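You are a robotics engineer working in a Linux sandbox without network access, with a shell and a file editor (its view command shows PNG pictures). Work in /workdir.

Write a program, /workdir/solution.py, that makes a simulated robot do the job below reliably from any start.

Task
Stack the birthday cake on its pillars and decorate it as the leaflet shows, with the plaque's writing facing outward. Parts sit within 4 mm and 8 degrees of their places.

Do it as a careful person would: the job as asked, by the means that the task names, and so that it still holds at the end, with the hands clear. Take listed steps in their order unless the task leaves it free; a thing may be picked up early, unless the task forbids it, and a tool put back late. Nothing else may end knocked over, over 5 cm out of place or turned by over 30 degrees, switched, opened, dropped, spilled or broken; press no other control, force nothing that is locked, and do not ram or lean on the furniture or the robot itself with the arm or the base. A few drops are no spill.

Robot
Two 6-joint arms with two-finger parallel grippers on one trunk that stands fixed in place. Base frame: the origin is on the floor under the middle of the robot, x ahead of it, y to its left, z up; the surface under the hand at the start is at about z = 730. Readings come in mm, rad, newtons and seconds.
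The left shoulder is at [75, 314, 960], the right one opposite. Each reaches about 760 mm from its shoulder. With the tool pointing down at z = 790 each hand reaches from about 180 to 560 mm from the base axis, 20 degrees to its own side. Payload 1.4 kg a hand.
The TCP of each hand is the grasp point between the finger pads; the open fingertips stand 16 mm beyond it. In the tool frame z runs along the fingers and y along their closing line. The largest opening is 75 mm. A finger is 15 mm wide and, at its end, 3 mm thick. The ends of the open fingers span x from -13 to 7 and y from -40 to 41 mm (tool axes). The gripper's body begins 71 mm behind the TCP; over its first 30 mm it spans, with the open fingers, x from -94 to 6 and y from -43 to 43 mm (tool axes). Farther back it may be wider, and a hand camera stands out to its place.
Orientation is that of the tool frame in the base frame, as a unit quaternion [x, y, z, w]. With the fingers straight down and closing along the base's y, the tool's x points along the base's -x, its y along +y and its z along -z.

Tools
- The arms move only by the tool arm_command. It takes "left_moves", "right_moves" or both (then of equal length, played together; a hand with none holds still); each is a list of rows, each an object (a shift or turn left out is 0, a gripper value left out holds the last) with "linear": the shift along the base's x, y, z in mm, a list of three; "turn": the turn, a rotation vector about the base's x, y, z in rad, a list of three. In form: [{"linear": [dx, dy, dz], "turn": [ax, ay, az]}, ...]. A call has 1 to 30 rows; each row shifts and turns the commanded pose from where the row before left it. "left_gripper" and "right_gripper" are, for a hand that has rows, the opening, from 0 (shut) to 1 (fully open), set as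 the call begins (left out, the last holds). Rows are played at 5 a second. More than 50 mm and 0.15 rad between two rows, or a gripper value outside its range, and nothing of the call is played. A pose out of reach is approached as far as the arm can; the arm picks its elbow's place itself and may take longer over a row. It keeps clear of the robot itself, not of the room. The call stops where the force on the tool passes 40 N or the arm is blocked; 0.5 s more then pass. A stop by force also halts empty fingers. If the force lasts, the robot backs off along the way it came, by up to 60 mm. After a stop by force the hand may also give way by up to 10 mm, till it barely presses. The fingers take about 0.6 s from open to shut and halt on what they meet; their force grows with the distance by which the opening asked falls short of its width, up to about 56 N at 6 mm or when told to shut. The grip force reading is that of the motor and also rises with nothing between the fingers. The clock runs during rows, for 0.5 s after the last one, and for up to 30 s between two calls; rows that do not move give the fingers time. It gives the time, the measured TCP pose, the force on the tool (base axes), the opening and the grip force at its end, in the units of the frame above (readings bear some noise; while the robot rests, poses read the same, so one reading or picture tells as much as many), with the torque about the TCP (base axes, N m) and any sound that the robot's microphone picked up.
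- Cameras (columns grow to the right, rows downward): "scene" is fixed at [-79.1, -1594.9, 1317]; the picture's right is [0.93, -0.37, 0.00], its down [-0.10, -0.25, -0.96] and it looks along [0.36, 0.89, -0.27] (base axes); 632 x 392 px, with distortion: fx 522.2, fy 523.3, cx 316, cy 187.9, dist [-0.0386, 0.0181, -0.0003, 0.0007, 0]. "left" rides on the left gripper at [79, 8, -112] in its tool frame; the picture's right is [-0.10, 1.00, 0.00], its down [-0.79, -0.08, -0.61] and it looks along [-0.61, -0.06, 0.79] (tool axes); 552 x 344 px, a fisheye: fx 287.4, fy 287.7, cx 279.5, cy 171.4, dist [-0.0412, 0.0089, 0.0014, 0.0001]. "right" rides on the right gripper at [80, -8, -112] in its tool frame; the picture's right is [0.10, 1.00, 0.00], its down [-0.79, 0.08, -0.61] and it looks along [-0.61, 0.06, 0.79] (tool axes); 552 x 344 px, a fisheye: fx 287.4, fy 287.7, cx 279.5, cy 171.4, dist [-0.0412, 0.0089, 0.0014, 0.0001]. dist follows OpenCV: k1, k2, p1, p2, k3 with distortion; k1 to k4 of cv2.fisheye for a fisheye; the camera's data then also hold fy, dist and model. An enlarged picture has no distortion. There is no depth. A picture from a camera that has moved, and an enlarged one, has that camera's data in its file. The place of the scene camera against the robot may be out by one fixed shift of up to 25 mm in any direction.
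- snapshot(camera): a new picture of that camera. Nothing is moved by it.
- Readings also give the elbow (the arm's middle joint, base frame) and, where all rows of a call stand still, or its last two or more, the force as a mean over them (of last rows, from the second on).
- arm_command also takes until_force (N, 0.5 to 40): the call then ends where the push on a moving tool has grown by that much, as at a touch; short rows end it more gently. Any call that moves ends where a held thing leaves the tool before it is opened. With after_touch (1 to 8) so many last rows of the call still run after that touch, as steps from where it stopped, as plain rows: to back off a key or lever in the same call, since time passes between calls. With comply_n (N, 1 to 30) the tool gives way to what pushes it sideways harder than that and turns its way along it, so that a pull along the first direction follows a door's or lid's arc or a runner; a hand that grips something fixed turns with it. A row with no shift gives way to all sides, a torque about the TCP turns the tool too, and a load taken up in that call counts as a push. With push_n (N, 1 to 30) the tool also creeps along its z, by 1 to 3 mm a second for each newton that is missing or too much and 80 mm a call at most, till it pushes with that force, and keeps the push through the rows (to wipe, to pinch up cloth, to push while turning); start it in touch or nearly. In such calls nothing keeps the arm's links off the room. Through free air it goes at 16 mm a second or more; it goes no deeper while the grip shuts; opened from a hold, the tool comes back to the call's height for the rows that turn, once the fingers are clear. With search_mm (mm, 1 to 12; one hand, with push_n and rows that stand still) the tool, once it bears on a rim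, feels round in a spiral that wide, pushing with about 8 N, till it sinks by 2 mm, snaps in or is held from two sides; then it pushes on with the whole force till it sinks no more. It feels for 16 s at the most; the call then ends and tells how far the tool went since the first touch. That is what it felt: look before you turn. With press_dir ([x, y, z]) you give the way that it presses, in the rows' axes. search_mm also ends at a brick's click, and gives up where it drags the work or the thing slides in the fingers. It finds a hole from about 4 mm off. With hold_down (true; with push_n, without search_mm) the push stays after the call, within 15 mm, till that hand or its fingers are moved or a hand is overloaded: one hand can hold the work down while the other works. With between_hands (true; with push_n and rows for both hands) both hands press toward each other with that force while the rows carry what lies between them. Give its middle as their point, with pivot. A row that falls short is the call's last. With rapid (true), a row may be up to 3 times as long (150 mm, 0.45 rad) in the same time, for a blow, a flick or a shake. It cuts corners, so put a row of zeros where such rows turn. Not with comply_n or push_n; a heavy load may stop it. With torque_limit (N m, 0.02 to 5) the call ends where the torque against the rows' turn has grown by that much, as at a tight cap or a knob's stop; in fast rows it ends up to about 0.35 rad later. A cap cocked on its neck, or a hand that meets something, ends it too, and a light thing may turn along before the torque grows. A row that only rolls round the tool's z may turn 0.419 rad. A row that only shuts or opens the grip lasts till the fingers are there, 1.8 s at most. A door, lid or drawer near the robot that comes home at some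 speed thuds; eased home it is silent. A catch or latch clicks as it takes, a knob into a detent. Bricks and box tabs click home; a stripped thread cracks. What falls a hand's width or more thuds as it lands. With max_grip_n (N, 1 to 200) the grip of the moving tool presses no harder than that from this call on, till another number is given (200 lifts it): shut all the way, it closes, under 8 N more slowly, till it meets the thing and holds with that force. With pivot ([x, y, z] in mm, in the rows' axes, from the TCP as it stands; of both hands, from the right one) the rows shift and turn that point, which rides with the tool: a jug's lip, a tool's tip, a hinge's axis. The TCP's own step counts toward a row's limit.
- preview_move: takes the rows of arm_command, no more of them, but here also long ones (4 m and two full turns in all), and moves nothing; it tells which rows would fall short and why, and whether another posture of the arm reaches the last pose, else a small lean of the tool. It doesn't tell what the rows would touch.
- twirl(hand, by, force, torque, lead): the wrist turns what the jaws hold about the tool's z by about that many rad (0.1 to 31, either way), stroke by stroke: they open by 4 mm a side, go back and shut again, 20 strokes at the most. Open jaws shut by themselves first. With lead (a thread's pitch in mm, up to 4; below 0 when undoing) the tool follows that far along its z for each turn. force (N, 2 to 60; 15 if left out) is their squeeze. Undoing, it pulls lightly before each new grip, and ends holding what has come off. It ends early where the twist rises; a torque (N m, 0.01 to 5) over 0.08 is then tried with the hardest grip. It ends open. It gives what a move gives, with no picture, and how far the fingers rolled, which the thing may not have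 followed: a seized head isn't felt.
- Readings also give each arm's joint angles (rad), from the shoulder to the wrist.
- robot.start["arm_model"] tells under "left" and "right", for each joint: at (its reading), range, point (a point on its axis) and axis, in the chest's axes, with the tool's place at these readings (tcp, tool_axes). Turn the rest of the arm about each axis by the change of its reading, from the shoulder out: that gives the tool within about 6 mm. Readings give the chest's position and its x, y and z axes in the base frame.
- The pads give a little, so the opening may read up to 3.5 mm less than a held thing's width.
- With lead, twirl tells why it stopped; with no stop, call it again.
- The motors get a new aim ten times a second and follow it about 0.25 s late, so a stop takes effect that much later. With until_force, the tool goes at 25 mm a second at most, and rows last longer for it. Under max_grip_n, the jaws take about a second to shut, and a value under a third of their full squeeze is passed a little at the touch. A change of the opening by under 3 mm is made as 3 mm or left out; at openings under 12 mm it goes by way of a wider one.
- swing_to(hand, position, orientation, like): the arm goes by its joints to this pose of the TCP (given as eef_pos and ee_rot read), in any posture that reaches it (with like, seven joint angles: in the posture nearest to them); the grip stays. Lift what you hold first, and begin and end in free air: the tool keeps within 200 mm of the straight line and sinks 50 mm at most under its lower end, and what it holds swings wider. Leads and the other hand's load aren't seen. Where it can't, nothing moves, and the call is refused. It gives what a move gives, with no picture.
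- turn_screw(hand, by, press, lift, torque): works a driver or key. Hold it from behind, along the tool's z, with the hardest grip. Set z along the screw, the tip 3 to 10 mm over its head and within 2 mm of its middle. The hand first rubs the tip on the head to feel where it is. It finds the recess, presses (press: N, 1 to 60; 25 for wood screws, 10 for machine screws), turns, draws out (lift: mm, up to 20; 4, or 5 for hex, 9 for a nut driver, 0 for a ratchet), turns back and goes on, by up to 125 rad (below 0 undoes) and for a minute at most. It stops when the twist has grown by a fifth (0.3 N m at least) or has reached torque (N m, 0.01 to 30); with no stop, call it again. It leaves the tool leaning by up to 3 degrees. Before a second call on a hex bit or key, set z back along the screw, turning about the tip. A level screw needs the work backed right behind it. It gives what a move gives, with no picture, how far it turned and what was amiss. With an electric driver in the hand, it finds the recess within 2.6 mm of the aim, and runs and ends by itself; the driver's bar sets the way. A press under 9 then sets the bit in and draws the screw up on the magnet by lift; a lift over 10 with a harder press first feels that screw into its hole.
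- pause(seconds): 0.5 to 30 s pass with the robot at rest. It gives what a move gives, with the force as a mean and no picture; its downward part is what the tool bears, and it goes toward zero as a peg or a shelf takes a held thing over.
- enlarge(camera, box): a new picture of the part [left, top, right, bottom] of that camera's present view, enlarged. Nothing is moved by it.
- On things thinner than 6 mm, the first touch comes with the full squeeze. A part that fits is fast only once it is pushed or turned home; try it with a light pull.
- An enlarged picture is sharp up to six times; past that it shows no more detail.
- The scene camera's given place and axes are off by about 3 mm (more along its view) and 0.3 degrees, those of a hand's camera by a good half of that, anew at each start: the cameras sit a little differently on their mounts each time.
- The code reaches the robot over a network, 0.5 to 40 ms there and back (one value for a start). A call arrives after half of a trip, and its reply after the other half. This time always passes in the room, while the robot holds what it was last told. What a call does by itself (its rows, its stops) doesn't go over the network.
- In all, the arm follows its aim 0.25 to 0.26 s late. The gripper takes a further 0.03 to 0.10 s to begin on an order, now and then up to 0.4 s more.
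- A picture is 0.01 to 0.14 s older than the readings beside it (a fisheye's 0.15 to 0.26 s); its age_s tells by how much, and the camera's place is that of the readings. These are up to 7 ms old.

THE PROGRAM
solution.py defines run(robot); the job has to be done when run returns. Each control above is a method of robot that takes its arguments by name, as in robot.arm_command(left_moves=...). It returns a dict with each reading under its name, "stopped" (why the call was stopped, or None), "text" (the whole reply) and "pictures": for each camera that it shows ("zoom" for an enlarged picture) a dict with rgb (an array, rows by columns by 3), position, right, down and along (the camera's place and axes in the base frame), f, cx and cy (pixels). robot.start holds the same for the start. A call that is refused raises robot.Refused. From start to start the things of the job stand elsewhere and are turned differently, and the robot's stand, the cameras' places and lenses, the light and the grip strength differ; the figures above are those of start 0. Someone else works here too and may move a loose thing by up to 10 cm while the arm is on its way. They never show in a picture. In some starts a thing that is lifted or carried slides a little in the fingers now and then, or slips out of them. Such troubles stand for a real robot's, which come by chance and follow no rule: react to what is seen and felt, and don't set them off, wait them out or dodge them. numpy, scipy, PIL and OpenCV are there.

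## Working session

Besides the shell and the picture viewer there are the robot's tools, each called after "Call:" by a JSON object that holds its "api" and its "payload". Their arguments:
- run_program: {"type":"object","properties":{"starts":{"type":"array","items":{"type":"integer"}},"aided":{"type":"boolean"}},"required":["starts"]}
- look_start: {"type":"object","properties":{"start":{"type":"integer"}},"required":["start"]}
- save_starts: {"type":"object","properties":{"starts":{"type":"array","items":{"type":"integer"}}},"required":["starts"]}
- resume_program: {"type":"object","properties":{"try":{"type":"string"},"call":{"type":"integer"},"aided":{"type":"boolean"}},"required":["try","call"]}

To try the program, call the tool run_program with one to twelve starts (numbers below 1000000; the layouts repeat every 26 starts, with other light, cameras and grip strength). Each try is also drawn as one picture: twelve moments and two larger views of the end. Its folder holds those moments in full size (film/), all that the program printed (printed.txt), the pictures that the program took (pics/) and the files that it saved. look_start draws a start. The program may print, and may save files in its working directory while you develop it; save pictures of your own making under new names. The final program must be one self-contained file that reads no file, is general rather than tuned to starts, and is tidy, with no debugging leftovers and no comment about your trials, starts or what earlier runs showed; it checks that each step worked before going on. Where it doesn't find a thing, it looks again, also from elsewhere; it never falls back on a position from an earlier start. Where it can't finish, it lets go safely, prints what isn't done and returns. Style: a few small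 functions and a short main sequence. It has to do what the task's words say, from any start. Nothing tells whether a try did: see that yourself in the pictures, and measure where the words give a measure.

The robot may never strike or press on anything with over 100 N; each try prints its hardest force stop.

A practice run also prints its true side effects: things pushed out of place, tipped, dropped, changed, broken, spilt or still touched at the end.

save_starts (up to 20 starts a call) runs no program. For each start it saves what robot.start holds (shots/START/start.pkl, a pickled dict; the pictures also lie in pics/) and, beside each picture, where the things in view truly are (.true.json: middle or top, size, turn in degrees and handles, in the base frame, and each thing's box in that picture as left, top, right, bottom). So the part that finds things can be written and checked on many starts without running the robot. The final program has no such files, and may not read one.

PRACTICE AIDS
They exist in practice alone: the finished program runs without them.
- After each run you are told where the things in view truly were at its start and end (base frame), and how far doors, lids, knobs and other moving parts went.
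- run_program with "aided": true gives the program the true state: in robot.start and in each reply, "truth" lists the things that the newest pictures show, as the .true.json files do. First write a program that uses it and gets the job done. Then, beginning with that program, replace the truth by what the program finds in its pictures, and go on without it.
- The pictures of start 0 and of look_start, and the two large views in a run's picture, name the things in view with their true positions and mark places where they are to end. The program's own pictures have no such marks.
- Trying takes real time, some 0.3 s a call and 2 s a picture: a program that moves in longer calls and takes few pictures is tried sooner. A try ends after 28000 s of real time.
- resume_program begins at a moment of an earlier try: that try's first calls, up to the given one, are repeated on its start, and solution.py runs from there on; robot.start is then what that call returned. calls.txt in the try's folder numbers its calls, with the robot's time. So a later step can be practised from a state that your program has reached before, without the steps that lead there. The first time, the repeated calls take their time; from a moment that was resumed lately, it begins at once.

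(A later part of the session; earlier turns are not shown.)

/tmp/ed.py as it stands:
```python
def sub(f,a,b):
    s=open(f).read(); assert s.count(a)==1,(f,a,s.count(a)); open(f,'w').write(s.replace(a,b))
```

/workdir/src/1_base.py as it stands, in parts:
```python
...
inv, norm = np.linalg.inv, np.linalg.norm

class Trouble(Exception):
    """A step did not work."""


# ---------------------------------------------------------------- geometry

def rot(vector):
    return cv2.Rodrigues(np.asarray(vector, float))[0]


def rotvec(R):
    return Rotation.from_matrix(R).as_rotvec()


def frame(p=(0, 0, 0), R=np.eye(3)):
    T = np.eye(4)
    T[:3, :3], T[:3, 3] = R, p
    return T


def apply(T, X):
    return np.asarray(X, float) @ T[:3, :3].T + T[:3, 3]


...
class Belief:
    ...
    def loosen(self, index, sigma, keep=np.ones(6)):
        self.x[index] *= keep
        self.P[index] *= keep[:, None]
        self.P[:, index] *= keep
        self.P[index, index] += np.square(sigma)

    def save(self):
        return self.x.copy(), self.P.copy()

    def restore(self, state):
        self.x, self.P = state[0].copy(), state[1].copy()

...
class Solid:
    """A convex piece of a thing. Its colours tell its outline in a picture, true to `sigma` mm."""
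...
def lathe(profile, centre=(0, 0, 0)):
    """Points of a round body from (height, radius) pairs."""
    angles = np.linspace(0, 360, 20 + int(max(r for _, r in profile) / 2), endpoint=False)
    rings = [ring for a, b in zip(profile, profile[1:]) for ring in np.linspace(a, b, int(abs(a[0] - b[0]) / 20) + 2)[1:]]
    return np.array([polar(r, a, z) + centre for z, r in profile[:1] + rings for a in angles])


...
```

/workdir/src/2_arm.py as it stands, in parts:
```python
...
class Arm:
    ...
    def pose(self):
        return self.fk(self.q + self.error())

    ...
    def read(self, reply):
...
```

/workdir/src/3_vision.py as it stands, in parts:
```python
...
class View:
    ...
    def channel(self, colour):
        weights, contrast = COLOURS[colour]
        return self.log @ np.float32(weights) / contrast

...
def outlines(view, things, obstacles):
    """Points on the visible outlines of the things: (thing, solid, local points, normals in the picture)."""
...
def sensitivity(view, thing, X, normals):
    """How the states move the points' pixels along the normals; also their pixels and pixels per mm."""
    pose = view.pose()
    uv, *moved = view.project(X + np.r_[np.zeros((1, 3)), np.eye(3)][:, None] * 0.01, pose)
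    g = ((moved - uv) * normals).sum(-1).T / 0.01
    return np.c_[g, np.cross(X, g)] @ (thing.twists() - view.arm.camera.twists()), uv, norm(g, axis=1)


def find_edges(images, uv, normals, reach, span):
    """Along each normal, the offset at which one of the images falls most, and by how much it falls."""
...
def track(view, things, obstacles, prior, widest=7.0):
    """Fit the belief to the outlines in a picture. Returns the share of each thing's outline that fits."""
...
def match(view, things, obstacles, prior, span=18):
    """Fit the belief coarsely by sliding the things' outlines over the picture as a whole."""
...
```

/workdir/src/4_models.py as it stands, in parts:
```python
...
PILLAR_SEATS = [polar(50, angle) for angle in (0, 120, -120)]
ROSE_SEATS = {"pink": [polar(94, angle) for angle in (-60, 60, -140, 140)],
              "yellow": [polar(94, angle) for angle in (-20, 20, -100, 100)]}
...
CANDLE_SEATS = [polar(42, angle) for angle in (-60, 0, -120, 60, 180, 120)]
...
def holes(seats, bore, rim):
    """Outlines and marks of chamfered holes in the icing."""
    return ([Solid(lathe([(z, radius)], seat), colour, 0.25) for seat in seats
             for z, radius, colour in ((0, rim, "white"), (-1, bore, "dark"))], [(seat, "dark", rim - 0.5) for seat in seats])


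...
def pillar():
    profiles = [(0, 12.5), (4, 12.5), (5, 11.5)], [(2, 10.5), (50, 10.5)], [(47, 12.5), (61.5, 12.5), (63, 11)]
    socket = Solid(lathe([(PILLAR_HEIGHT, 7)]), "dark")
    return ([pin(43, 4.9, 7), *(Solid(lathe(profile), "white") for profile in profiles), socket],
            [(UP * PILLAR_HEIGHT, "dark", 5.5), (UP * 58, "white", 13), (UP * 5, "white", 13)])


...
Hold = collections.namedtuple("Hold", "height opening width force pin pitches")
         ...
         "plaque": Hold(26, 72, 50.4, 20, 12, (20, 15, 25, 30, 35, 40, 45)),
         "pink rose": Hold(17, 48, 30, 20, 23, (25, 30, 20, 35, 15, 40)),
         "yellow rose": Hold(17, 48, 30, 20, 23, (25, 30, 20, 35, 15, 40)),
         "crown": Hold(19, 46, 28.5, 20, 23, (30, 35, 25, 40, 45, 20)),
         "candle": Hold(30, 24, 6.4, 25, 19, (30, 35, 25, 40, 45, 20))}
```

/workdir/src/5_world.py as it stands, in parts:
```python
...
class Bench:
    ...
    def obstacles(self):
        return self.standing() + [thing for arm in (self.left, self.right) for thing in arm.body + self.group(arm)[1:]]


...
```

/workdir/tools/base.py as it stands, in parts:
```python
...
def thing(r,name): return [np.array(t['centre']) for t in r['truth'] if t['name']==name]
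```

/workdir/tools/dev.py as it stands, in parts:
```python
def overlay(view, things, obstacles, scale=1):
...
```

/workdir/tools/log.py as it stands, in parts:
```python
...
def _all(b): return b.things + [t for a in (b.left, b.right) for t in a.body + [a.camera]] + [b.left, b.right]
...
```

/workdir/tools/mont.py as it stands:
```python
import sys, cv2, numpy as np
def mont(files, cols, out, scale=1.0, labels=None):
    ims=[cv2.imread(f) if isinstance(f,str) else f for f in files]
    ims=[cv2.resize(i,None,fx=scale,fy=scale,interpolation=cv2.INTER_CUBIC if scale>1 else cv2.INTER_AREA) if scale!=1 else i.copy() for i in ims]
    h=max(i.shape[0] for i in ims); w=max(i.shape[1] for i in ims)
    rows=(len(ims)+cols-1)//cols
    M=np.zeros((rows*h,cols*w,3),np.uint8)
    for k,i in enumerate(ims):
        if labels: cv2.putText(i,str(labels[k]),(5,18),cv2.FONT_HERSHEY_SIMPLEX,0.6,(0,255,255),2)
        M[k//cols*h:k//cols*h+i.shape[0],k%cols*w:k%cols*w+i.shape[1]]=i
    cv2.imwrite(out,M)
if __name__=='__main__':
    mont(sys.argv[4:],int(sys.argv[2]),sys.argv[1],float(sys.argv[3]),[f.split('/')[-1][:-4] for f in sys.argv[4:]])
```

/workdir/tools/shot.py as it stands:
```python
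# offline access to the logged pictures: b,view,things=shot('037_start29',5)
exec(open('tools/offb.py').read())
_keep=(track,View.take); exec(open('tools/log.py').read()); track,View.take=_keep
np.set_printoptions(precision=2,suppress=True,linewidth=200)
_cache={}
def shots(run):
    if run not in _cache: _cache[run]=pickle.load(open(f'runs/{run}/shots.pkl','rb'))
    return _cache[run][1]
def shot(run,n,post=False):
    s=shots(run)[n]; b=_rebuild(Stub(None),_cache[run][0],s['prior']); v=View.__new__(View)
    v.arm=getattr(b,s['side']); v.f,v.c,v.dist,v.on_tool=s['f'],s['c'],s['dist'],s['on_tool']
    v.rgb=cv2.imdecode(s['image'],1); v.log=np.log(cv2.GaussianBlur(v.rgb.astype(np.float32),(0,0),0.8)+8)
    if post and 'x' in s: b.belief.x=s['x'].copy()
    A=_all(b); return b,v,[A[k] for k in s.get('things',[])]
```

```bash
cd /workdir; cat runs/006_start8/calls.txt; cat runs/006_start8/solution.py | tail -40; cat runs/006_start8/printed.txt | head -30; ls shots | tr '\n' ' '
```

```text
1 1.6 s arm_command
2 1.6 s snapshot
3 2.6 s swing_to
4 4.2 s arm_command
5 4.7 s enlarge
6 6.1 s arm_command
7 6.9 s arm_command
8 6.9 s enlarge
9 6.9 s snapshot
10 7.9 s arm_command
11 8.8 s arm_command
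12 9.7 s arm_command
13 10.7 s arm_command
14 11.6 s arm_command
15 12.5 s arm_command
16 13.5 s arm_command
17 14.4 s arm_command
18 14.4 s enlarge
19 16.0 s arm_command
20 16.0 s snapshot
class H:
    def __init__(s,robot): s.robot=robot; s.r=robot.start
    def pose(s,side): return np.array(s.r[side+'_eef_pos']),Rot.from_quat(s.r[side+'_ee_rot']).as_matrix()
    def show(s,side,tag=''):
        r=s.r
        extra=[l for l in r['text'].split('\n') if not l.startswith(('left_','right_','chest','clock'))]
        print(tag,r['clock'],side,r[side+'_eef_pos'],r[side+'_ee_rot'],'F',r[side+'_wrist_force'],'w',r[side+'_gripper_width'],r[side+'_finger_force'],'q',r[side+'_joint angles'],r['stopped'],extra)
    def swing(s,side,p,R):
        s.r=s.robot.swing_to(hand=side,position=list(map(float,p)),orientation=Rot.from_matrix(R).as_quat().tolist()); s.show(side,'swing')
    def move(s,side,d=(0,0,0),t=(0,0,0),step=25,grip=None,hold=0,**kw):
        d=np.array(d,float);t=np.array(t,float)
        n=int(max(1,np.ceil(np.linalg.norm(d)/step),np.ceil(np.linalg.norm(t)/0.1)))
        if grip is not None: kw[side+'_gripper']=grip
        s.r=s.robot.arm_command(**{side+'_moves':[row(d/n,t/n)]*n+[row()]*hold},**kw); s.show(side,'move')
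    def goto(s,side,p,R,**kw):
        p0,R0=s.pose(side); s.move(side,np.array(p)-p0,Rot.from_matrix(R@R0.T).as_rotvec(),**kw)
    def zoom_at(s,cam,pic,P,half):
        d=np.array(P)-pic['position']; z=d@pic['along']; u=pic['cx']+pic['f']*(d@pic['right'])/z; v=pic['cy']+pic['f']*(d@pic['down'])/z
        h=half*pic['f']/z; H_,W_=pic['rgb'].shape[:2]
        return s.robot.enlarge(camera=cam,box=[max(0,int(u-h*1.6)),max(0,int(v-h)),min(W_,int(u+h*1.6)),min(H_,int(v+h))])
def thing(r,name): return [np.array(t['centre']) for t in r['truth'] if t['name']==name]
def run(robot):
    h=H(robot); sc=robot.start['pictures']['scene']
    c=thing(robot.start,'large cake tier')[0]
    h.move('right',grip=0,hold=2)
    robot.snapshot(camera='right')
    p=c+[-190,0,0]; az=azof('right',p)
    h.swing('right',[p[0],p[1],900],ori(az,25))
    h.goto('right',[p[0],p[1],790],ori(az,25))
    h.zoom_at('scene',sc,p+[0,0,80],150)
    h.move('right',[0,0,-60],until_force=8,step=5)
    h.move('right',[0,0,3])
    h.zoom_at('scene',sc,p+[20,0,-20],70)
    robot.snapshot(camera='right')
    for i in range(8):
        h.move('right',[10,0,0],until_force=20,step=5)
        if h.r['stopped']: break
    h.zoom_at('scene',sc,p+[20,0,-20],70)
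    h.move('right',[-30,0,100])
    robot.snapshot(camera='right')
move 1.6 right [264.9, -52.2, 980.9] [-0.008, 1.0, 0.007, -0.004] F [0.4, 0.6, -0.6] w 0.0 39.4 q [0.778, 0.302, 0.0, 1.473, 1.361, 1.557, 0.763] None ["right joints allow a turn about the tool's z of: [1.222, -2.967]"]
swing 2.6 right [386.3, -34.6, 902.1] [-0.291, 0.938, 0.072, 0.175] F [1.3, 0.3, 0.4] w 0.0 38.9 q [0.672, 0.417, 0.0, 1.632, 0.712, 1.564, 0.073] None []
move 4.2 right [395.2, -19.6, 815.9] [-0.352, 0.908, 0.092, 0.207] F [-5.8, -0.6, 6.2] w 0.0 39.3 q [0.684, 0.546, 0.0, 1.827, 0.311, 1.525, -0.045] None ["right joints allow a turn about the tool's z of: [2.094, -1.92]"]
move 6.1 right [392.4, -13.8, 815.2] [-0.357, 0.904, 0.102, 0.211] F [-0.9, -1.8, 1.2] w 0.0 0.0 q [0.691, 0.546, 0.0, 1.836, 0.291, 1.508, -0.047] stopped in row 5 (right hand): the force on the tool changed by as much as was asked; the commanded pose now lies on the row's line, as far along as the tool got ["right joints allow a turn about the tool's z of: [2.094, -2.094]", "stopped in row 5 (right hand): the force on the tool changed by as much as was asked; the commanded pose now lies on the row's line, as far along as the tool got"]
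move 6.9 right [392.1, -14.0, 815.2] [-0.358, 0.904, 0.103, 0.209] F [-1.4, 0.7, -0.3] w 0.0 0.1 q [0.691, 0.546, 0.0, 1.836, 0.293, 1.508, -0.047] None ["right joints allow a turn about the tool's z of: [2.094, -2.094]"]
move 7.9 right [393.1, -15.4, 818.9] [-0.357, 0.906, 0.101, 0.203] F [-4.0, -1.4, 0.1] w 0.0 0.0 q [0.686, 0.548, 0.0, 1.813, 0.328, 1.503, -0.049] None ["right joints allow a turn about the tool's z of: [2.094, -1.92]"]
move 8.8 right [394.8, -16.4, 819.0] [-0.358, 0.909, 0.105, 0.188] F [-5.0, -2.5, 2.2] w 0.0 0.0 q [0.675, 0.567, 0.0, 1.772, 0.377, 1.485, -0.054] None ["right joints allow a turn about the tool's z of: [2.094, -1.92]"]
move 9.7 right [397.6, -17.6, 819.1] [-0.359, 0.911, 0.107, 0.174] F [-7.1, -2.5, 2.9] w 0.0 0.1 q [0.663, 0.588, 0.0, 1.73, 0.424, 1.466, -0.065] None ["right joints allow a turn about the tool's z of: [2.094, -1.92]"]
move 10.7 right [400.9, -18.6, 819.1] [-0.359, 0.912, 0.11, 0.162] F [-7.7, -4.6, 5.3] w 0.0 0.2 q [0.653, 0.611, 0.0, 1.688, 0.466, 1.45, -0.077] None ["right joints allow a turn about the tool's z of: [2.094, -1.92]"]
move 11.6 right [404.7, -19.6, 819.3] [-0.36, 0.914, 0.112, 0.148] F [-9.8, -4.1, 5.9] w 0.0 0.2 q [0.641, 0.639, 0.0, 1.635, 0.517, 1.435, -0.086] None ["right joints allow a turn about the tool's z of: [2.269, -1.92]"]
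move 12.5 right [408.5, -20.7, 819.1] [-0.36, 0.916, 0.114, 0.138] F [-9.9, -3.6, 5.9] w 0.0 0.1 q [0.63, 0.663, 0.0, 1.593, 0.557, 1.422, -0.096] None ["right joints allow a turn about the tool's z of: [2.269, -1.92]"]
move 13.5 right [411.7, -21.4, 819.0] [-0.359, 0.918, 0.116, 0.124] F [-11.4, -4.0, 6.9] w 0.0 0.1 q [0.62, 0.693, 0.0, 1.538, 0.609, 1.408, -0.103] None ["right joints allow a turn about the tool's z of: [2.269, -1.92]"]
move 14.4 right [414.5, -22.4, 819.2] [-0.359, 0.919, 0.117, 0.111] F [-12.2, -4.7, 7.7] w 0.0 0.1 q [0.611, 0.721, 0.0, 1.487, 0.656, 1.396, -0.11] None ["right joints allow a turn about the tool's z of: [2.269, -1.92]"]
move 16.0 right [444.1, -13.0, 906.9] [-0.359, 0.904, 0.107, 0.205] F [-0.1, 0.1, -0.2] w 0.0 0.2 q [0.616, 0.578, 0.0, 1.389, 0.717, 1.463, -0.115] None ["right joints allow a turn about the tool's z of: [2.269, -1.92]"]
0 1 10 11 12 13 14 15 16 17 18 19 2 20 21 22 23 24 25 3 4 5 6 7 8 9 
```

View /workdir/runs/006_start8/film.png

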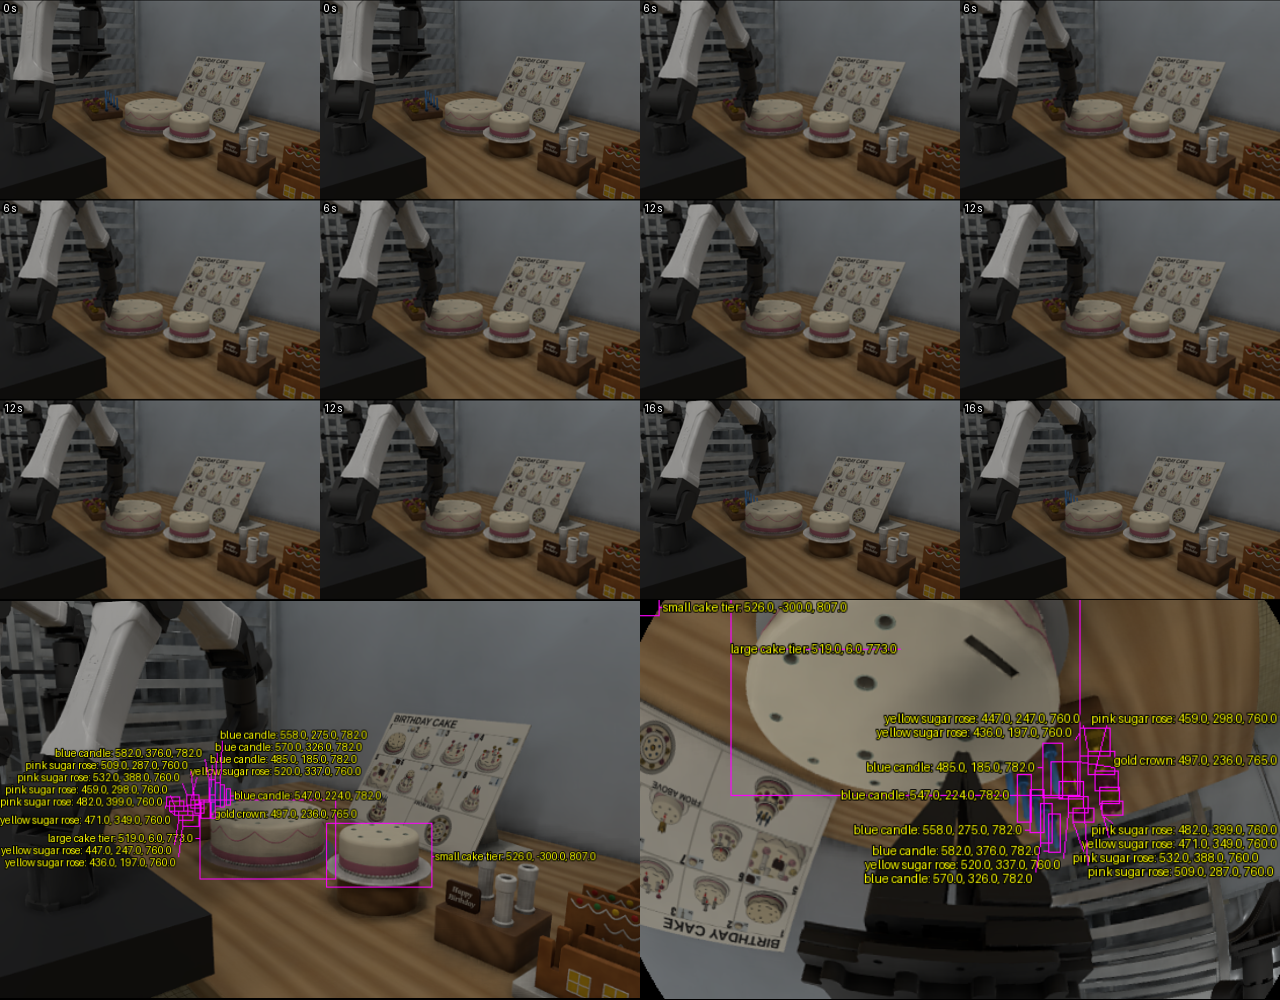

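```bash
cd /workdir; cat > /tmp/fitstat.py <<'EOF'
import sys
exec(open('tools/shot.py').read())
rows=collections.defaultdict(list)
for run in sorted(sum((glob.glob(f'runs/{r}_start*') for r in sys.argv[1:]),[])):
    run=run[5:]
    try: S=shots(run)
    except Exception as e: print(run,e); continue
    b,_,_=shot(run,0); A=_all(b)
    for n,s in enumerate(S):
        if 'fits' not in s: continue
        par=[p for p,_ in s['prior']['things']]
        size=round(300*287/ s['f'][0]/ (cv2.imdecode(s['image'],1).shape[1]/300)) if 0 else 0
        for k,v in s['fits'].items():
            p=par[k]; pn='-' if p is None else getattr(A[p],'name','ARM')
            rows[A[k].name.split()[-1],pn,len(s['things'])<=2].append(v)
for k,v in sorted(rows.items()): print(k,len(v),np.percentile(v,[0,2,10,50,90]))
EOF
python3 /tmp/fitstat.py 043
```

```text
('block', '-', False) 13 [1. 1. 1. 1. 1.]
('block', '-', True) 23 [0.97 0.98 1.   1.   1.  ]
('candle', 'ARM', True) 47 [0.43 0.48 0.55 0.72 0.79]
('candle', 'small tier', False) 130 [0.38 0.59 0.64 0.74 0.85]
('candle', 'tray', False) 724 [0.46 0.56 0.71 0.79 0.88]
('candle', 'tray', True) 12 [0.73 0.73 0.75 0.77 0.82]
('crown', 'ARM', True) 8 [0.52 0.53 0.58 0.62 0.66]
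('crown', 'small tier', False) 42 [0.22 0.26 0.52 0.62 0.75]
('crown', 'tray', False) 127 [0.18 0.52 0.62 0.8  1.  ]
('pillar', 'ARM', True) 44 [0.26 0.29 0.34 0.41 0.62]
('pillar', 'block', False) 165 [0.04 0.33 0.45 0.65 0.77]
('pillar', 'large tier', False) 915 [0.   0.12 0.32 0.54 0.73]
('pillar', 'large tier', True) 64 [0.27 0.34 0.41 0.49 0.64]
('plaque', 'ARM', True) 11 [0.73 0.73 0.73 0.74 0.81]
('plaque', 'block', False) 54 [0.27 0.47 0.6  0.83 1.  ]
('plaque', 'block', True) 24 [0.62 0.63 0.68 0.7  0.74]
('plaque', 'large tier', False) 87 [0.03 0.05 0.14 0.62 0.9 ]
('rose', 'ARM', True) 112 [0.38 0.44 0.73 0.88 0.98]
('rose', 'large tier', False) 961 [0.   0.24 0.83 0.97 1.  ]
('rose', 'tray', False) 657 [0.54 0.78 0.88 0.97 1.  ]
('stand', '-', True) 28 [0.9  0.94 0.99 1.   1.  ]
('tier', '-', False) 486 [0.   0.21 0.31 0.67 0.9 ]
('tier', '-', True) 268 [0.29 0.45 0.51 0.75 0.9 ]
('tier', 'large tier', False) 52 [0.54 0.55 0.66 0.76 0.87]
('tier', 'large tier', True) 55 [0.01 0.1  0.51 0.61 0.69]
('tier', 'stand', True) 101 [0.41 0.54 0.58 0.71 0.82]
('tray', '-', False) 194 [0.38 0.69 0.9  1.   1.  ]
('tray', '-', True) 11 [0.75 0.76 0.78 1.   1.  ]
```

```bash
cd /workdir; cat > /tmp/pcue.py <<'EOF'
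import sys
exec(open('tools/shot.py').read())
res=collections.defaultdict(list); files=[]
for run in ['043_start55','043_start57','043_start63','043_start70','043_start76']:
    S=shots(run); b,_,_=shot(run,0); A=_all(b); pid=[A.index(p) for p in b.pillars]
    held=[n for n,s in enumerate(S) if 'fits' in s and len(s['things'])==2 and s['things'][1] in pid]
    on=[n for n,s in enumerate(S) if 'fits' in s and len(s['things'])==2 and s['things'][1] in pid and s['prior']['things'][s['things'][1]][0]==A.index(b.cake)]
    held=[n for n in held if n not in on]
    for kind,ns in (('held',held[:3]),('on',on[:2])):
      for n in ns:
        for cue in ('white','white dark','white dark light'):
            b,v,th=shot(run,n)
            for p in b.pillars:
                for s in p.solids[:4]: s.colours=cue.split()
            f=track(v,th,b.obstacles(),b.belief.save()); res[kind,cue].append(f.get(th[1],0))
            if cue=='white dark' and n==ns[0]:
                cv2.imwrite(f'/tmp/pc_{len(files)}.jpg',overlay(v,th,b.obstacles())); files.append(f'/tmp/pc_{len(files)}.jpg')
            # control: pillar believed 14 mm aside
            b,v,th=shot(run,n)
            for p in b.pillars:
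                for s in p.solids[:4]: s.colours=cue.split()
            th[1].base=th[1].base@frame([0,30,0])
            f=track(v,th,b.obstacles(),b.belief.save()); res[kind+' off',cue].append(f.get(th[1],0))
for k,v in sorted(res.items()): print(k,np.percentile(v,[0,10,50,90,100]))
import subprocess; subprocess.run(['python3','tools/mont.py','/tmp/m.png','3','0.8']+files[:9])
EOF
python3 /tmp/pcue.py
```

```text
('held', 'white') [0.35 0.36 0.41 0.51 0.57]
('held', 'white dark') [0.51 0.55 0.7  0.75 0.8 ]
('held', 'white dark light') [0.84 0.84 0.86 0.91 0.93]
('held off', 'white') [0.   0.   0.01 0.05 0.1 ]
('held off', 'white dark') [0.   0.   0.02 0.11 0.12]
('held off', 'white dark light') [0.   0.   0.05 0.14 0.18]
('on', 'white') [0.41 0.45 0.5  0.56 0.57]
('on', 'white dark') [0.47 0.49 0.57 0.62 0.78]
('on', 'white dark light') [0.62 0.62 0.68 0.76 0.78]
('on off', 'white') [0.   0.   0.02 0.06 0.07]
('on off', 'white dark') [0.   0.   0.01 0.06 0.07]
('on off', 'white dark light') [0.   0.   0.02 0.08 0.11]
```

View /tmp/m.png

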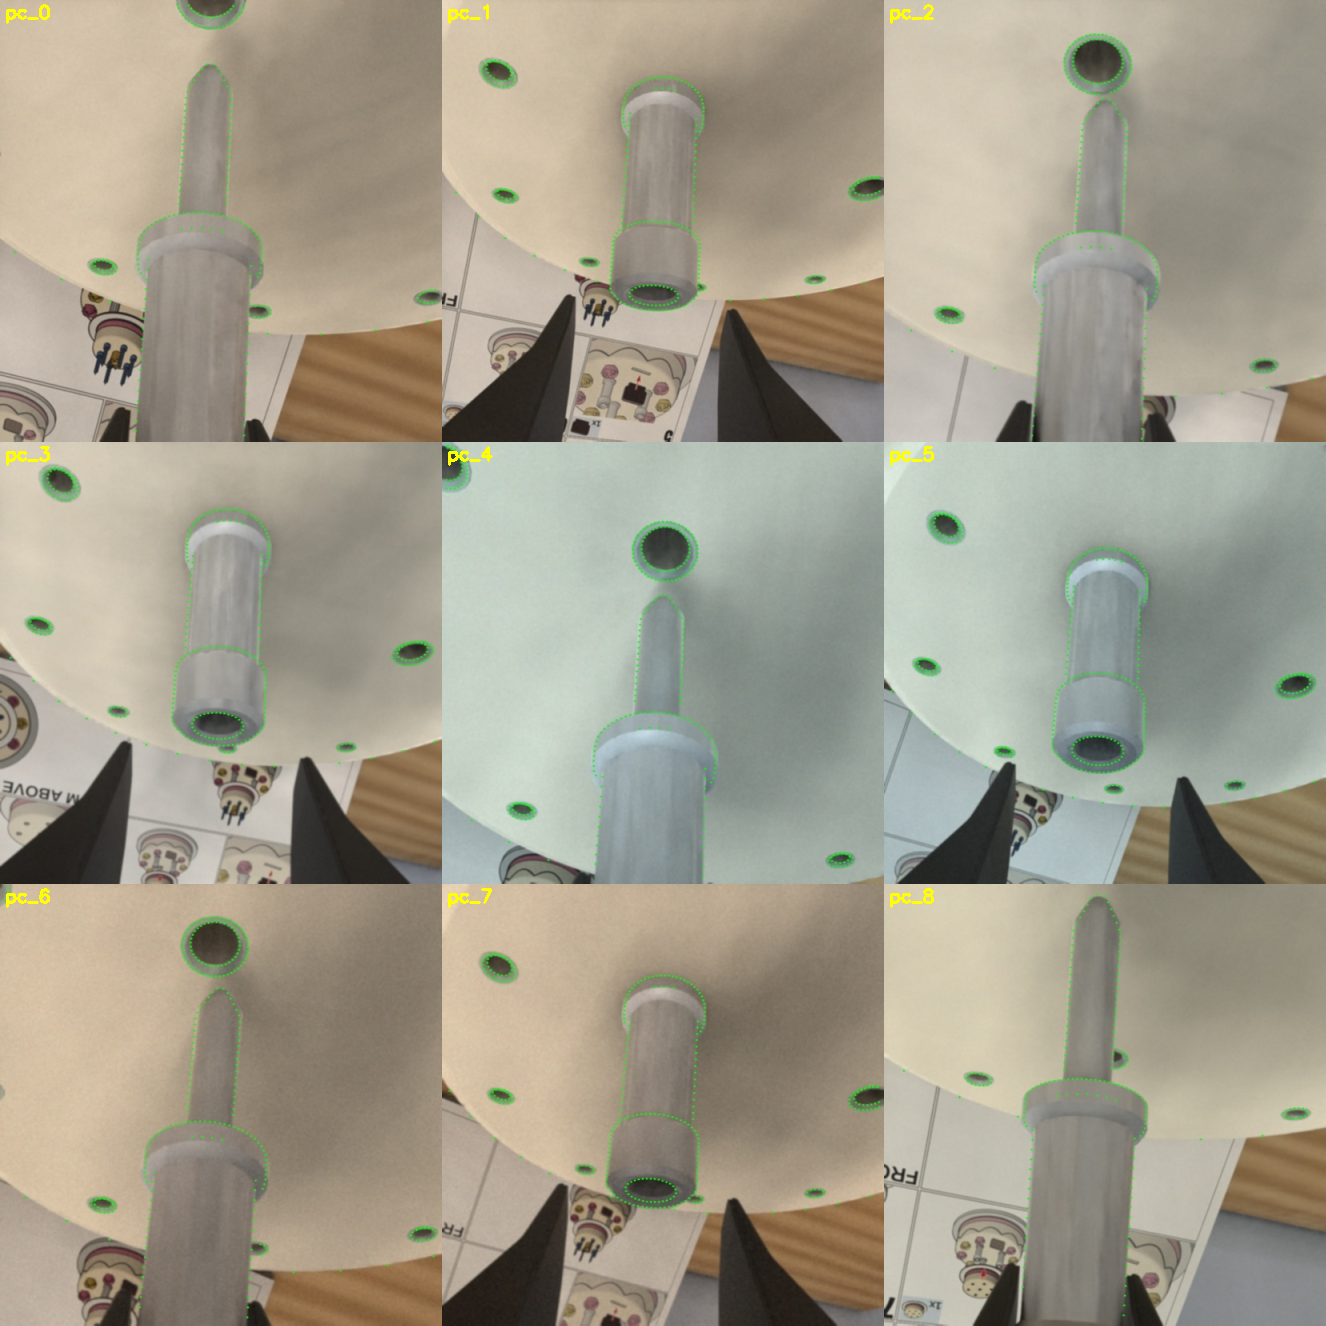

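```bash
cd /workdir; cp -r src /tmp/src_backup4; cat > /tmp/e1.py <<'EOF'
exec(open('/tmp/ed.py').read())
sub('src/1_base.py','''class Trouble(Exception):
    """A step did not work."""
''','''class Trouble(Exception):
    """A step did not work."""


class Unreachable(Trouble):
    """No pose of the hand serves while things stand as they do."""


class Hopeless(Trouble):
    """Trying again would not help."""


class Moved(Trouble):
    """An arm has not met a thing where it was."""

    def __init__(self, arm, thing):
        super().__init__(f"the {thing.name} is not where it was")
        self.arm, self.thing = arm, thing
''')
sub('src/4_models.py','''*(Solid(lathe(profile), "white") for profile in profiles)''','''*(Solid(lathe(profile), "white dark light") for profile in profiles)''')
sub('src/4_models.py','"pink rose": Hold(17,','"pink rose": Hold(19,')
sub('src/4_models.py','"yellow rose": Hold(17,','"yellow rose": Hold(19,')
sub('src/4_models.py','"crown": Hold(19,','"crown": Hold(21,')
sub('src/4_models.py','"candle": Hold(30,','"candle": Hold(32,')
EOF
python3 /tmp/e1.py
cat > /tmp/conf.py <<'EOF'
import sys
exec(open('tools/shot.py').read())
res=collections.defaultdict(list)
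for run in ['043_start55','043_start57','043_start76']:
    S=shots(run)
    for n,s in enumerate(S):
        if 'fits' not in s or len(s['things'])<3 and s['things'][0]==1 : continue
        b,v,th=shot(run,n)
        if th[0].parent is not None or th[0] is b.tier: continue
        f0=np.mean(list(s['fits'].values()))
        if f0>0.68: continue
        f=track(v,th,b.obstacles(),b.belief.save()); w=np.sort(list(f.values()))
        print(run,n,round(f0,2),round(w.mean(),2),round(w[len(w)//2:].mean(),2),{t.name[:3]+str(k):round(float(x),1) for k,(t,x) in enumerate(f.items())}) if w.mean()<0.62 else 0
EOF
python3 /tmp/conf.py | cut -c1-220
```

```text
043_start55 5 0.6 0.09 0.13 {'blo0': 0.0, 'pil1': 0.2, 'pil2': 0.1, 'pil3': 0.1, 'pla4': 0.1}
043_start55 58 0.58 0.07 0.11 {'lar0': 0.0, 'pil1': 0.1, 'pil2': 0.1}
043_start55 119 0.22 0.27 0.38 {'pil0': 0.5, 'pin1': 0.3, 'yel2': 0.3, 'yel3': 0.1}
043_start55 120 0.54 0.55 0.55 {'sma0': 0.6}
043_start55 121 0.59 0.6 0.6 {'sma0': 0.6}
043_start55 122 0.56 0.57 0.57 {'sma0': 0.6}
043_start55 123 0.59 0.59 0.59 {'sma0': 0.6}
043_start55 124 0.59 0.58 0.58 {'sma0': 0.6}
043_start55 157 0.61 0.62 0.64 {'sma0': 0.6, 'cro1': 0.6}
043_start57 5 0.54 0.16 0.2 {'blo0': 0.2, 'pil1': 0.2, 'pil2': 0.1, 'pil3': 0.2, 'pla4': 0.1}
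043_start57 47 0.66 0.33 0.4 {'lar0': 0.6, 'pil1': 0.2, 'pil2': 0.2}
043_start57 107 0.59 0.59 0.59 {'sma0': 0.6}
043_start57 109 0.6 0.59 0.59 {'sma0': 0.6}
043_start57 110 0.63 0.61 0.61 {'sma0': 0.6}
043_start76 5 0.58 0.13 0.17 {'blo0': 0.2, 'pil1': 0.1, 'pil2': 0.2, 'pil3': 0.1, 'pla4': 0.1}
043_start76 48 0.4 0.22 0.3 {'lar0': 0.1, 'pil1': 0.2, 'pil2': 0.2, 'pil3': 0.3}
043_start76 49 0.68 0.11 0.16 {'lar0': 0.1, 'pil1': 0.1, 'pil2': 0.2, 'pil3': 0.1}
043_start76 63 0.63 0.59 0.85 {'lar0': 0.9, 'pil1': 0.3}
043_start76 107 0.62 0.25 0.39 {'lar0': 0.0, 'pil1': 0.0, 'pil2': 0.3, 'yel3': 0.6, 'yel4': 0.5, 'yel5': 0.0, 'pin6': 0.2, 'yel7': 0.2, 'pin8': 0.2}
043_start76 117 0.57 0.57 0.57 {'sma0': 0.6}
043_start76 118 0.58 0.58 0.58 {'sma0': 0.6}
043_start76 119 0.54 0.55 0.55 {'sma0': 0.5}
043_start76 120 0.56 0.56 0.56 {'sma0': 0.6}
043_start76 167 0.57 0.59 0.72 {'sma0': 0.7, 'cro1': 0.3, 'can2': 0.7}
```

```bash
cd /workdir; cat > /tmp/v1.py <<'EOF'
exec(open('tools/shot.py').read())
files=[]
for run,n in [('043_start55',119),('043_start55',121),('043_start76',119),('043_start55',157),('043_start76',63),('043_start76',102)]:
    b,v,th=shot(run,n); p=b.belief.save(); match(v,th,b.obstacles(),p); f=track(v,th,b.obstacles(),p); print(run,n,{t.name:round(x,2) for t,x in f.items()})
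    files.append(f'/tmp/pc_{len(files)}.jpg'); cv2.imwrite(files[-1],overlay(v,th,b.obstacles()))
import subprocess; subprocess.run(['python3','tools/mont.py','/tmp/m.png','3','0.8']+files)
EOF
python3 /tmp/v1.py
```

```text
043_start55 119 {'pillar': np.float64(0.73), 'pink rose': np.float64(0.96), 'yellow rose': np.float64(0.62)}
043_start55 121 {'small tier': np.float64(0.6)}
043_start76 119 {'small tier': np.float64(0.56)}
043_start55 157 {'small tier': np.float64(0.64), 'crown': np.float64(0.6)}
043_start76 63 {'large tier': np.float64(0.67), 'pillar': np.float64(0.63)}
043_start76 102 {'large tier': np.float64(0.6), 'yellow rose': np.float64(0.8)}
```

View /tmp/m.png

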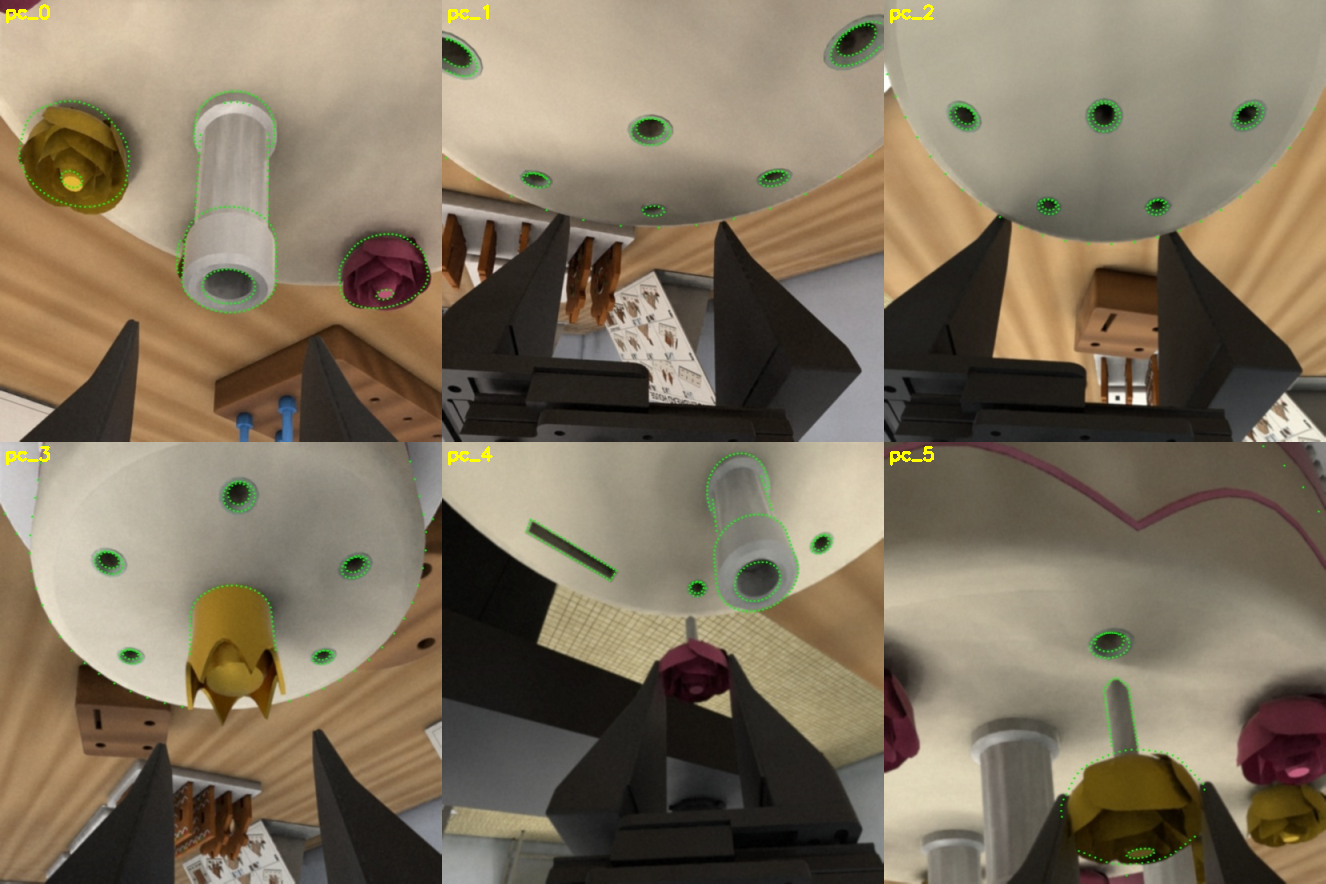

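```bash
cd /workdir; cat > /tmp/v2.py <<'EOF'
exec(open('tools/shot.py').read())
cases=[('043_start55',121),('043_start55',123),('043_start76',119),('043_start55',157),('043_start57',109),('043_start76',167),('043_start63',160)]
for bore,rim,crim in [(2.8,4.0,4.7),(2.8,4.4,5.0),(2.8,4.7,5.3),(2.8,5.0,5.6),(3.0,4.7,5.3),(2.6,4.7,5.3)]:
    out=[]
    for run,n in cases:
        b,v,th=shot(run,n,True)
        if b.tier not in th: continue
        b.tier.solids=b.tier.solids[:8]+holes(CANDLE_SEATS,bore,rim)[0]+holes([np.zeros(3)],bore+0.7,crim)[0]
        b.belief.loosen(b.tier.index,[1,1,1,0.01,0.01,0.01])
        p=b.belief.save(); f=track(v,th,b.obstacles(),p); out.append(f[b.tier])
    print(bore,rim,crim,np.round(out,2))
cases=[('043_start55',n) for n in (9,10,11,58,62,63,64)]+[('043_start57',n) for n in (9,10,11,52,53)]
for bore,rim,pb,pr in [(3.5,4.7,5.6,7.5),(3.5,5.0,5.6,7.5),(3.5,5.3,5.6,7.5),(3.5,5.6,5.6,7.5),(3.5,5.3,5.6,7.8),(3.5,5.3,5.6,7.2)]:
    out=[]
    for run,n in cases:
        b,v,th=shot(run,n,True)
        if b.cake not in th: continue
        b.cake.solids=b.cake.solids[:4]+holes(ROSE_SEATS["pink"] + ROSE_SEATS["yellow"],bore,rim)[0]+holes(PILLAR_SEATS,pb,pr)[0]
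        b.belief.loosen(b.cake.index,[1,1,1,0.01,0.01,0.01])
        p=b.belief.save(); f=track(v,th,b.obstacles(),p); out.append(f.get(b.cake,0))
    print(bore,rim,pb,pr,np.round(out,2))
EOF
python3 /tmp/v2.py
```

```text
2.8 4.0 4.7 [0.6  0.61 0.57 0.65 0.62 0.74 0.76]
2.8 4.4 5.0 [0.9  0.85 0.92 0.88 0.9  0.96 0.94]
2.8 4.7 5.3 [1.   1.   0.99 0.98 1.   0.98 0.99]
2.8 5.0 5.6 [1.   0.99 1.   0.98 1.   0.99 0.98]
3.0 4.7 5.3 [1.   1.   1.   0.97 1.   0.98 0.99]
2.6 4.7 5.3 [0.99 1.   0.99 0.98 1.   0.98 0.99]
3.5 4.7 5.6 7.5 [0.91 0.84 0.88 0.83 0.73 0.86 0.92 0.76]
3.5 5.0 5.6 7.5 [0.96 0.96 0.96 0.95 0.73 0.9  0.96 0.92]
3.5 5.3 5.6 7.5 [0.97 0.97 0.95 0.98 0.75 0.9  0.96 0.92]
3.5 5.6 5.6 7.5 [0.97 0.95 0.96 0.98 0.7  0.9  0.96 0.92]
3.5 5.3 5.6 7.8 [0.97 0.96 0.95 0.98 0.75 0.89 0.96 0.92]
3.5 5.3 5.6 7.2 [0.97 0.97 0.95 0.98 0.75 0.9  0.96 0.91]
```

```bash
cd /workdir; cat > /tmp/v3.py <<'EOF'
exec(open('tools/shot.py').read())
def mk(seats,bore,rim,depth): return [Solid(lathe([(z,r)],s),c,0.25) for s in seats for z,r,c in ((0,rim,'white'),(-depth,bore,'dark'))]
def resid(v,thing,b,solids):
    images={c:v.channel(c) for c in ('white','dark')}; out=collections.defaultdict(list)
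    for t,s,p,n in outlines(v,[thing],b.obstacles()):
        if s not in solids: continue
        H,uv,scale=sensitivity(v,t,apply(t.pose(),p),n)
        off,fall=find_edges([images[s.colours[0]]],uv,n,np.maximum(3,1.2*scale),np.full(len(uv),1.2))
        ok=fall>0.15; r=norm(s.points[0]-s.centre)
        for o,sc,nn in zip(off[ok],scale[ok],n[ok]): out[s.colours[0],round(r,1),'side' if abs(nn[0])>0.75 else 'near' if nn[1]<-0.75 else 'far' if nn[1]>0.75 else 'x'].append(o/sc)
    return out
cases=[]
for run in ('043_start55','043_start63','043_start76'):
    S=shots(run); cases+=[(run,n) for n,s in enumerate(S) if len(s.get('things',[]))==2 and s['things'][0] in (1,3)][::4]
print(len(cases)); data=[shot(r,n,True) for r,n in cases]; states=[b.belief.save() for b,_,_ in data]
for depth in (1,1.5,2,2.5):
    tot=collections.defaultdict(list); fs=[]
    for (b,v,th),st in zip(data,states):
        b.belief.restore(st); t=th[0]
        if t is b.cake: ring=mk(ROSE_SEATS["pink"]+ROSE_SEATS["yellow"],3.5,5.5,depth)+mk(PILLAR_SEATS,5.6,7.5,depth); t.solids=t.solids[:4]+ring
        else: ring=mk(CANDLE_SEATS,2.8,4.8,depth)+mk([np.zeros(3)],3.5,5.5,depth); t.solids=t.solids[:8]+ring
        b.belief.loosen(t.index,[1,1,1,0.005,0.005,0.01]); f=track(v,[t],b.obstacles(),b.belief.save()); fs.append(f.get(t,np.nan))
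        for k,x in resid(v,t,b,ring).items(): tot[k]+=x
    print('depth',depth,np.nanmean(fs).round(3)); print('  ',{k:round(float(np.median(x)),2) for k,x in sorted(tot.items()) if k[2]!='x'})
EOF
python3 /tmp/v3.py | sed 's/np.float64//g'
```

```text
34
depth 1 0.949
   {('dark', (2.8), 'far'): 0.04, ('dark', (2.8), 'near'): -0.03, ('dark', (2.8), 'side'): 0.1, ('dark', (3.5), 'far'): -0.11, ('dark', (3.5), 'near'): -0.26, ('dark', (3.5), 'side'): -0.07, ('dark', (5.6), 'far'): -0.25, ('dark', (5.6), 'near'): -0.11, ('dark', (5.6), 'side'): -0.18, ('white', (4.8), 'far'): 0.17, ('white', (4.8), 'near'): 0.17, ('white', (4.8), 'side'): 0.18, ('white', (5.5), 'far'): 0.04, ('white', (5.5), 'near'): 0.02, ('white', (5.5), 'side'): -0.01, ('white', (7.5), 'far'): 0.07, ('white', (7.5), 'near'): 0.02, ('white', (7.5), 'side'): -0.01}
depth 1.5 0.941
   {('dark', (2.8), 'far'): 0.18, ('dark', (2.8), 'near'): -0.12, ('dark', (2.8), 'side'): 0.11, ('dark', (3.5), 'far'): 0.11, ('dark', (3.5), 'near'): -0.38, ('dark', (3.5), 'side'): -0.07, ('dark', (5.6), 'far'): -0.01, ('dark', (5.6), 'near'): -0.31, ('dark', (5.6), 'side'): -0.15, ('white', (4.8), 'far'): 0.0, ('white', (4.8), 'near'): 0.36, ('white', (4.8), 'side'): 0.18, ('white', (5.5), 'far'): -0.04, ('white', (5.5), 'near'): 0.07, ('white', (5.5), 'side'): -0.01, ('white', (7.5), 'far'): -0.0, ('white', (7.5), 'near'): 0.09, ('white', (7.5), 'side'): -0.02}
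depth 2 0.936
   {('dark', (2.8), 'far'): 0.45, ('dark', (2.8), 'near'): -0.27, ('dark', (2.8), 'side'): 0.08, ('dark', (3.5), 'far'): 0.31, ('dark', (3.5), 'near'): -0.41, ('dark', (3.5), 'side'): -0.11, ('dark', (5.6), 'far'): 0.19, ('dark', (5.6), 'near'): -0.49, ('dark', (5.6), 'side'): -0.17, ('white', (4.8), 'far'): 0.1, ('white', (4.8), 'near'): 0.24, ('white', (4.8), 'side'): 0.19, ('white', (5.5), 'far'): 0.01, ('white', (5.5), 'near'): 0.04, ('white', (5.5), 'side'): -0.0, ('white', (7.5), 'far'): -0.02, ('white', (7.5), 'near'): 0.14, ('white', (7.5), 'side'): -0.02}
depth 2.5 0.939
   {('white', (4.8), 'far'): 0.2, ('white', (4.8), 'near'): 0.14, ('white', (4.8), 'side'): 0.17, ('white', (5.5), 'far'): 0.03, ('white', (5.5), 'near'): 0.02, ('white', (5.5), 'side'): -0.01, ('white', (7.5), 'far'): 0.03, ('white', (7.5), 'near'): 0.03, ('white', (7.5), 'side'): -0.01}
```

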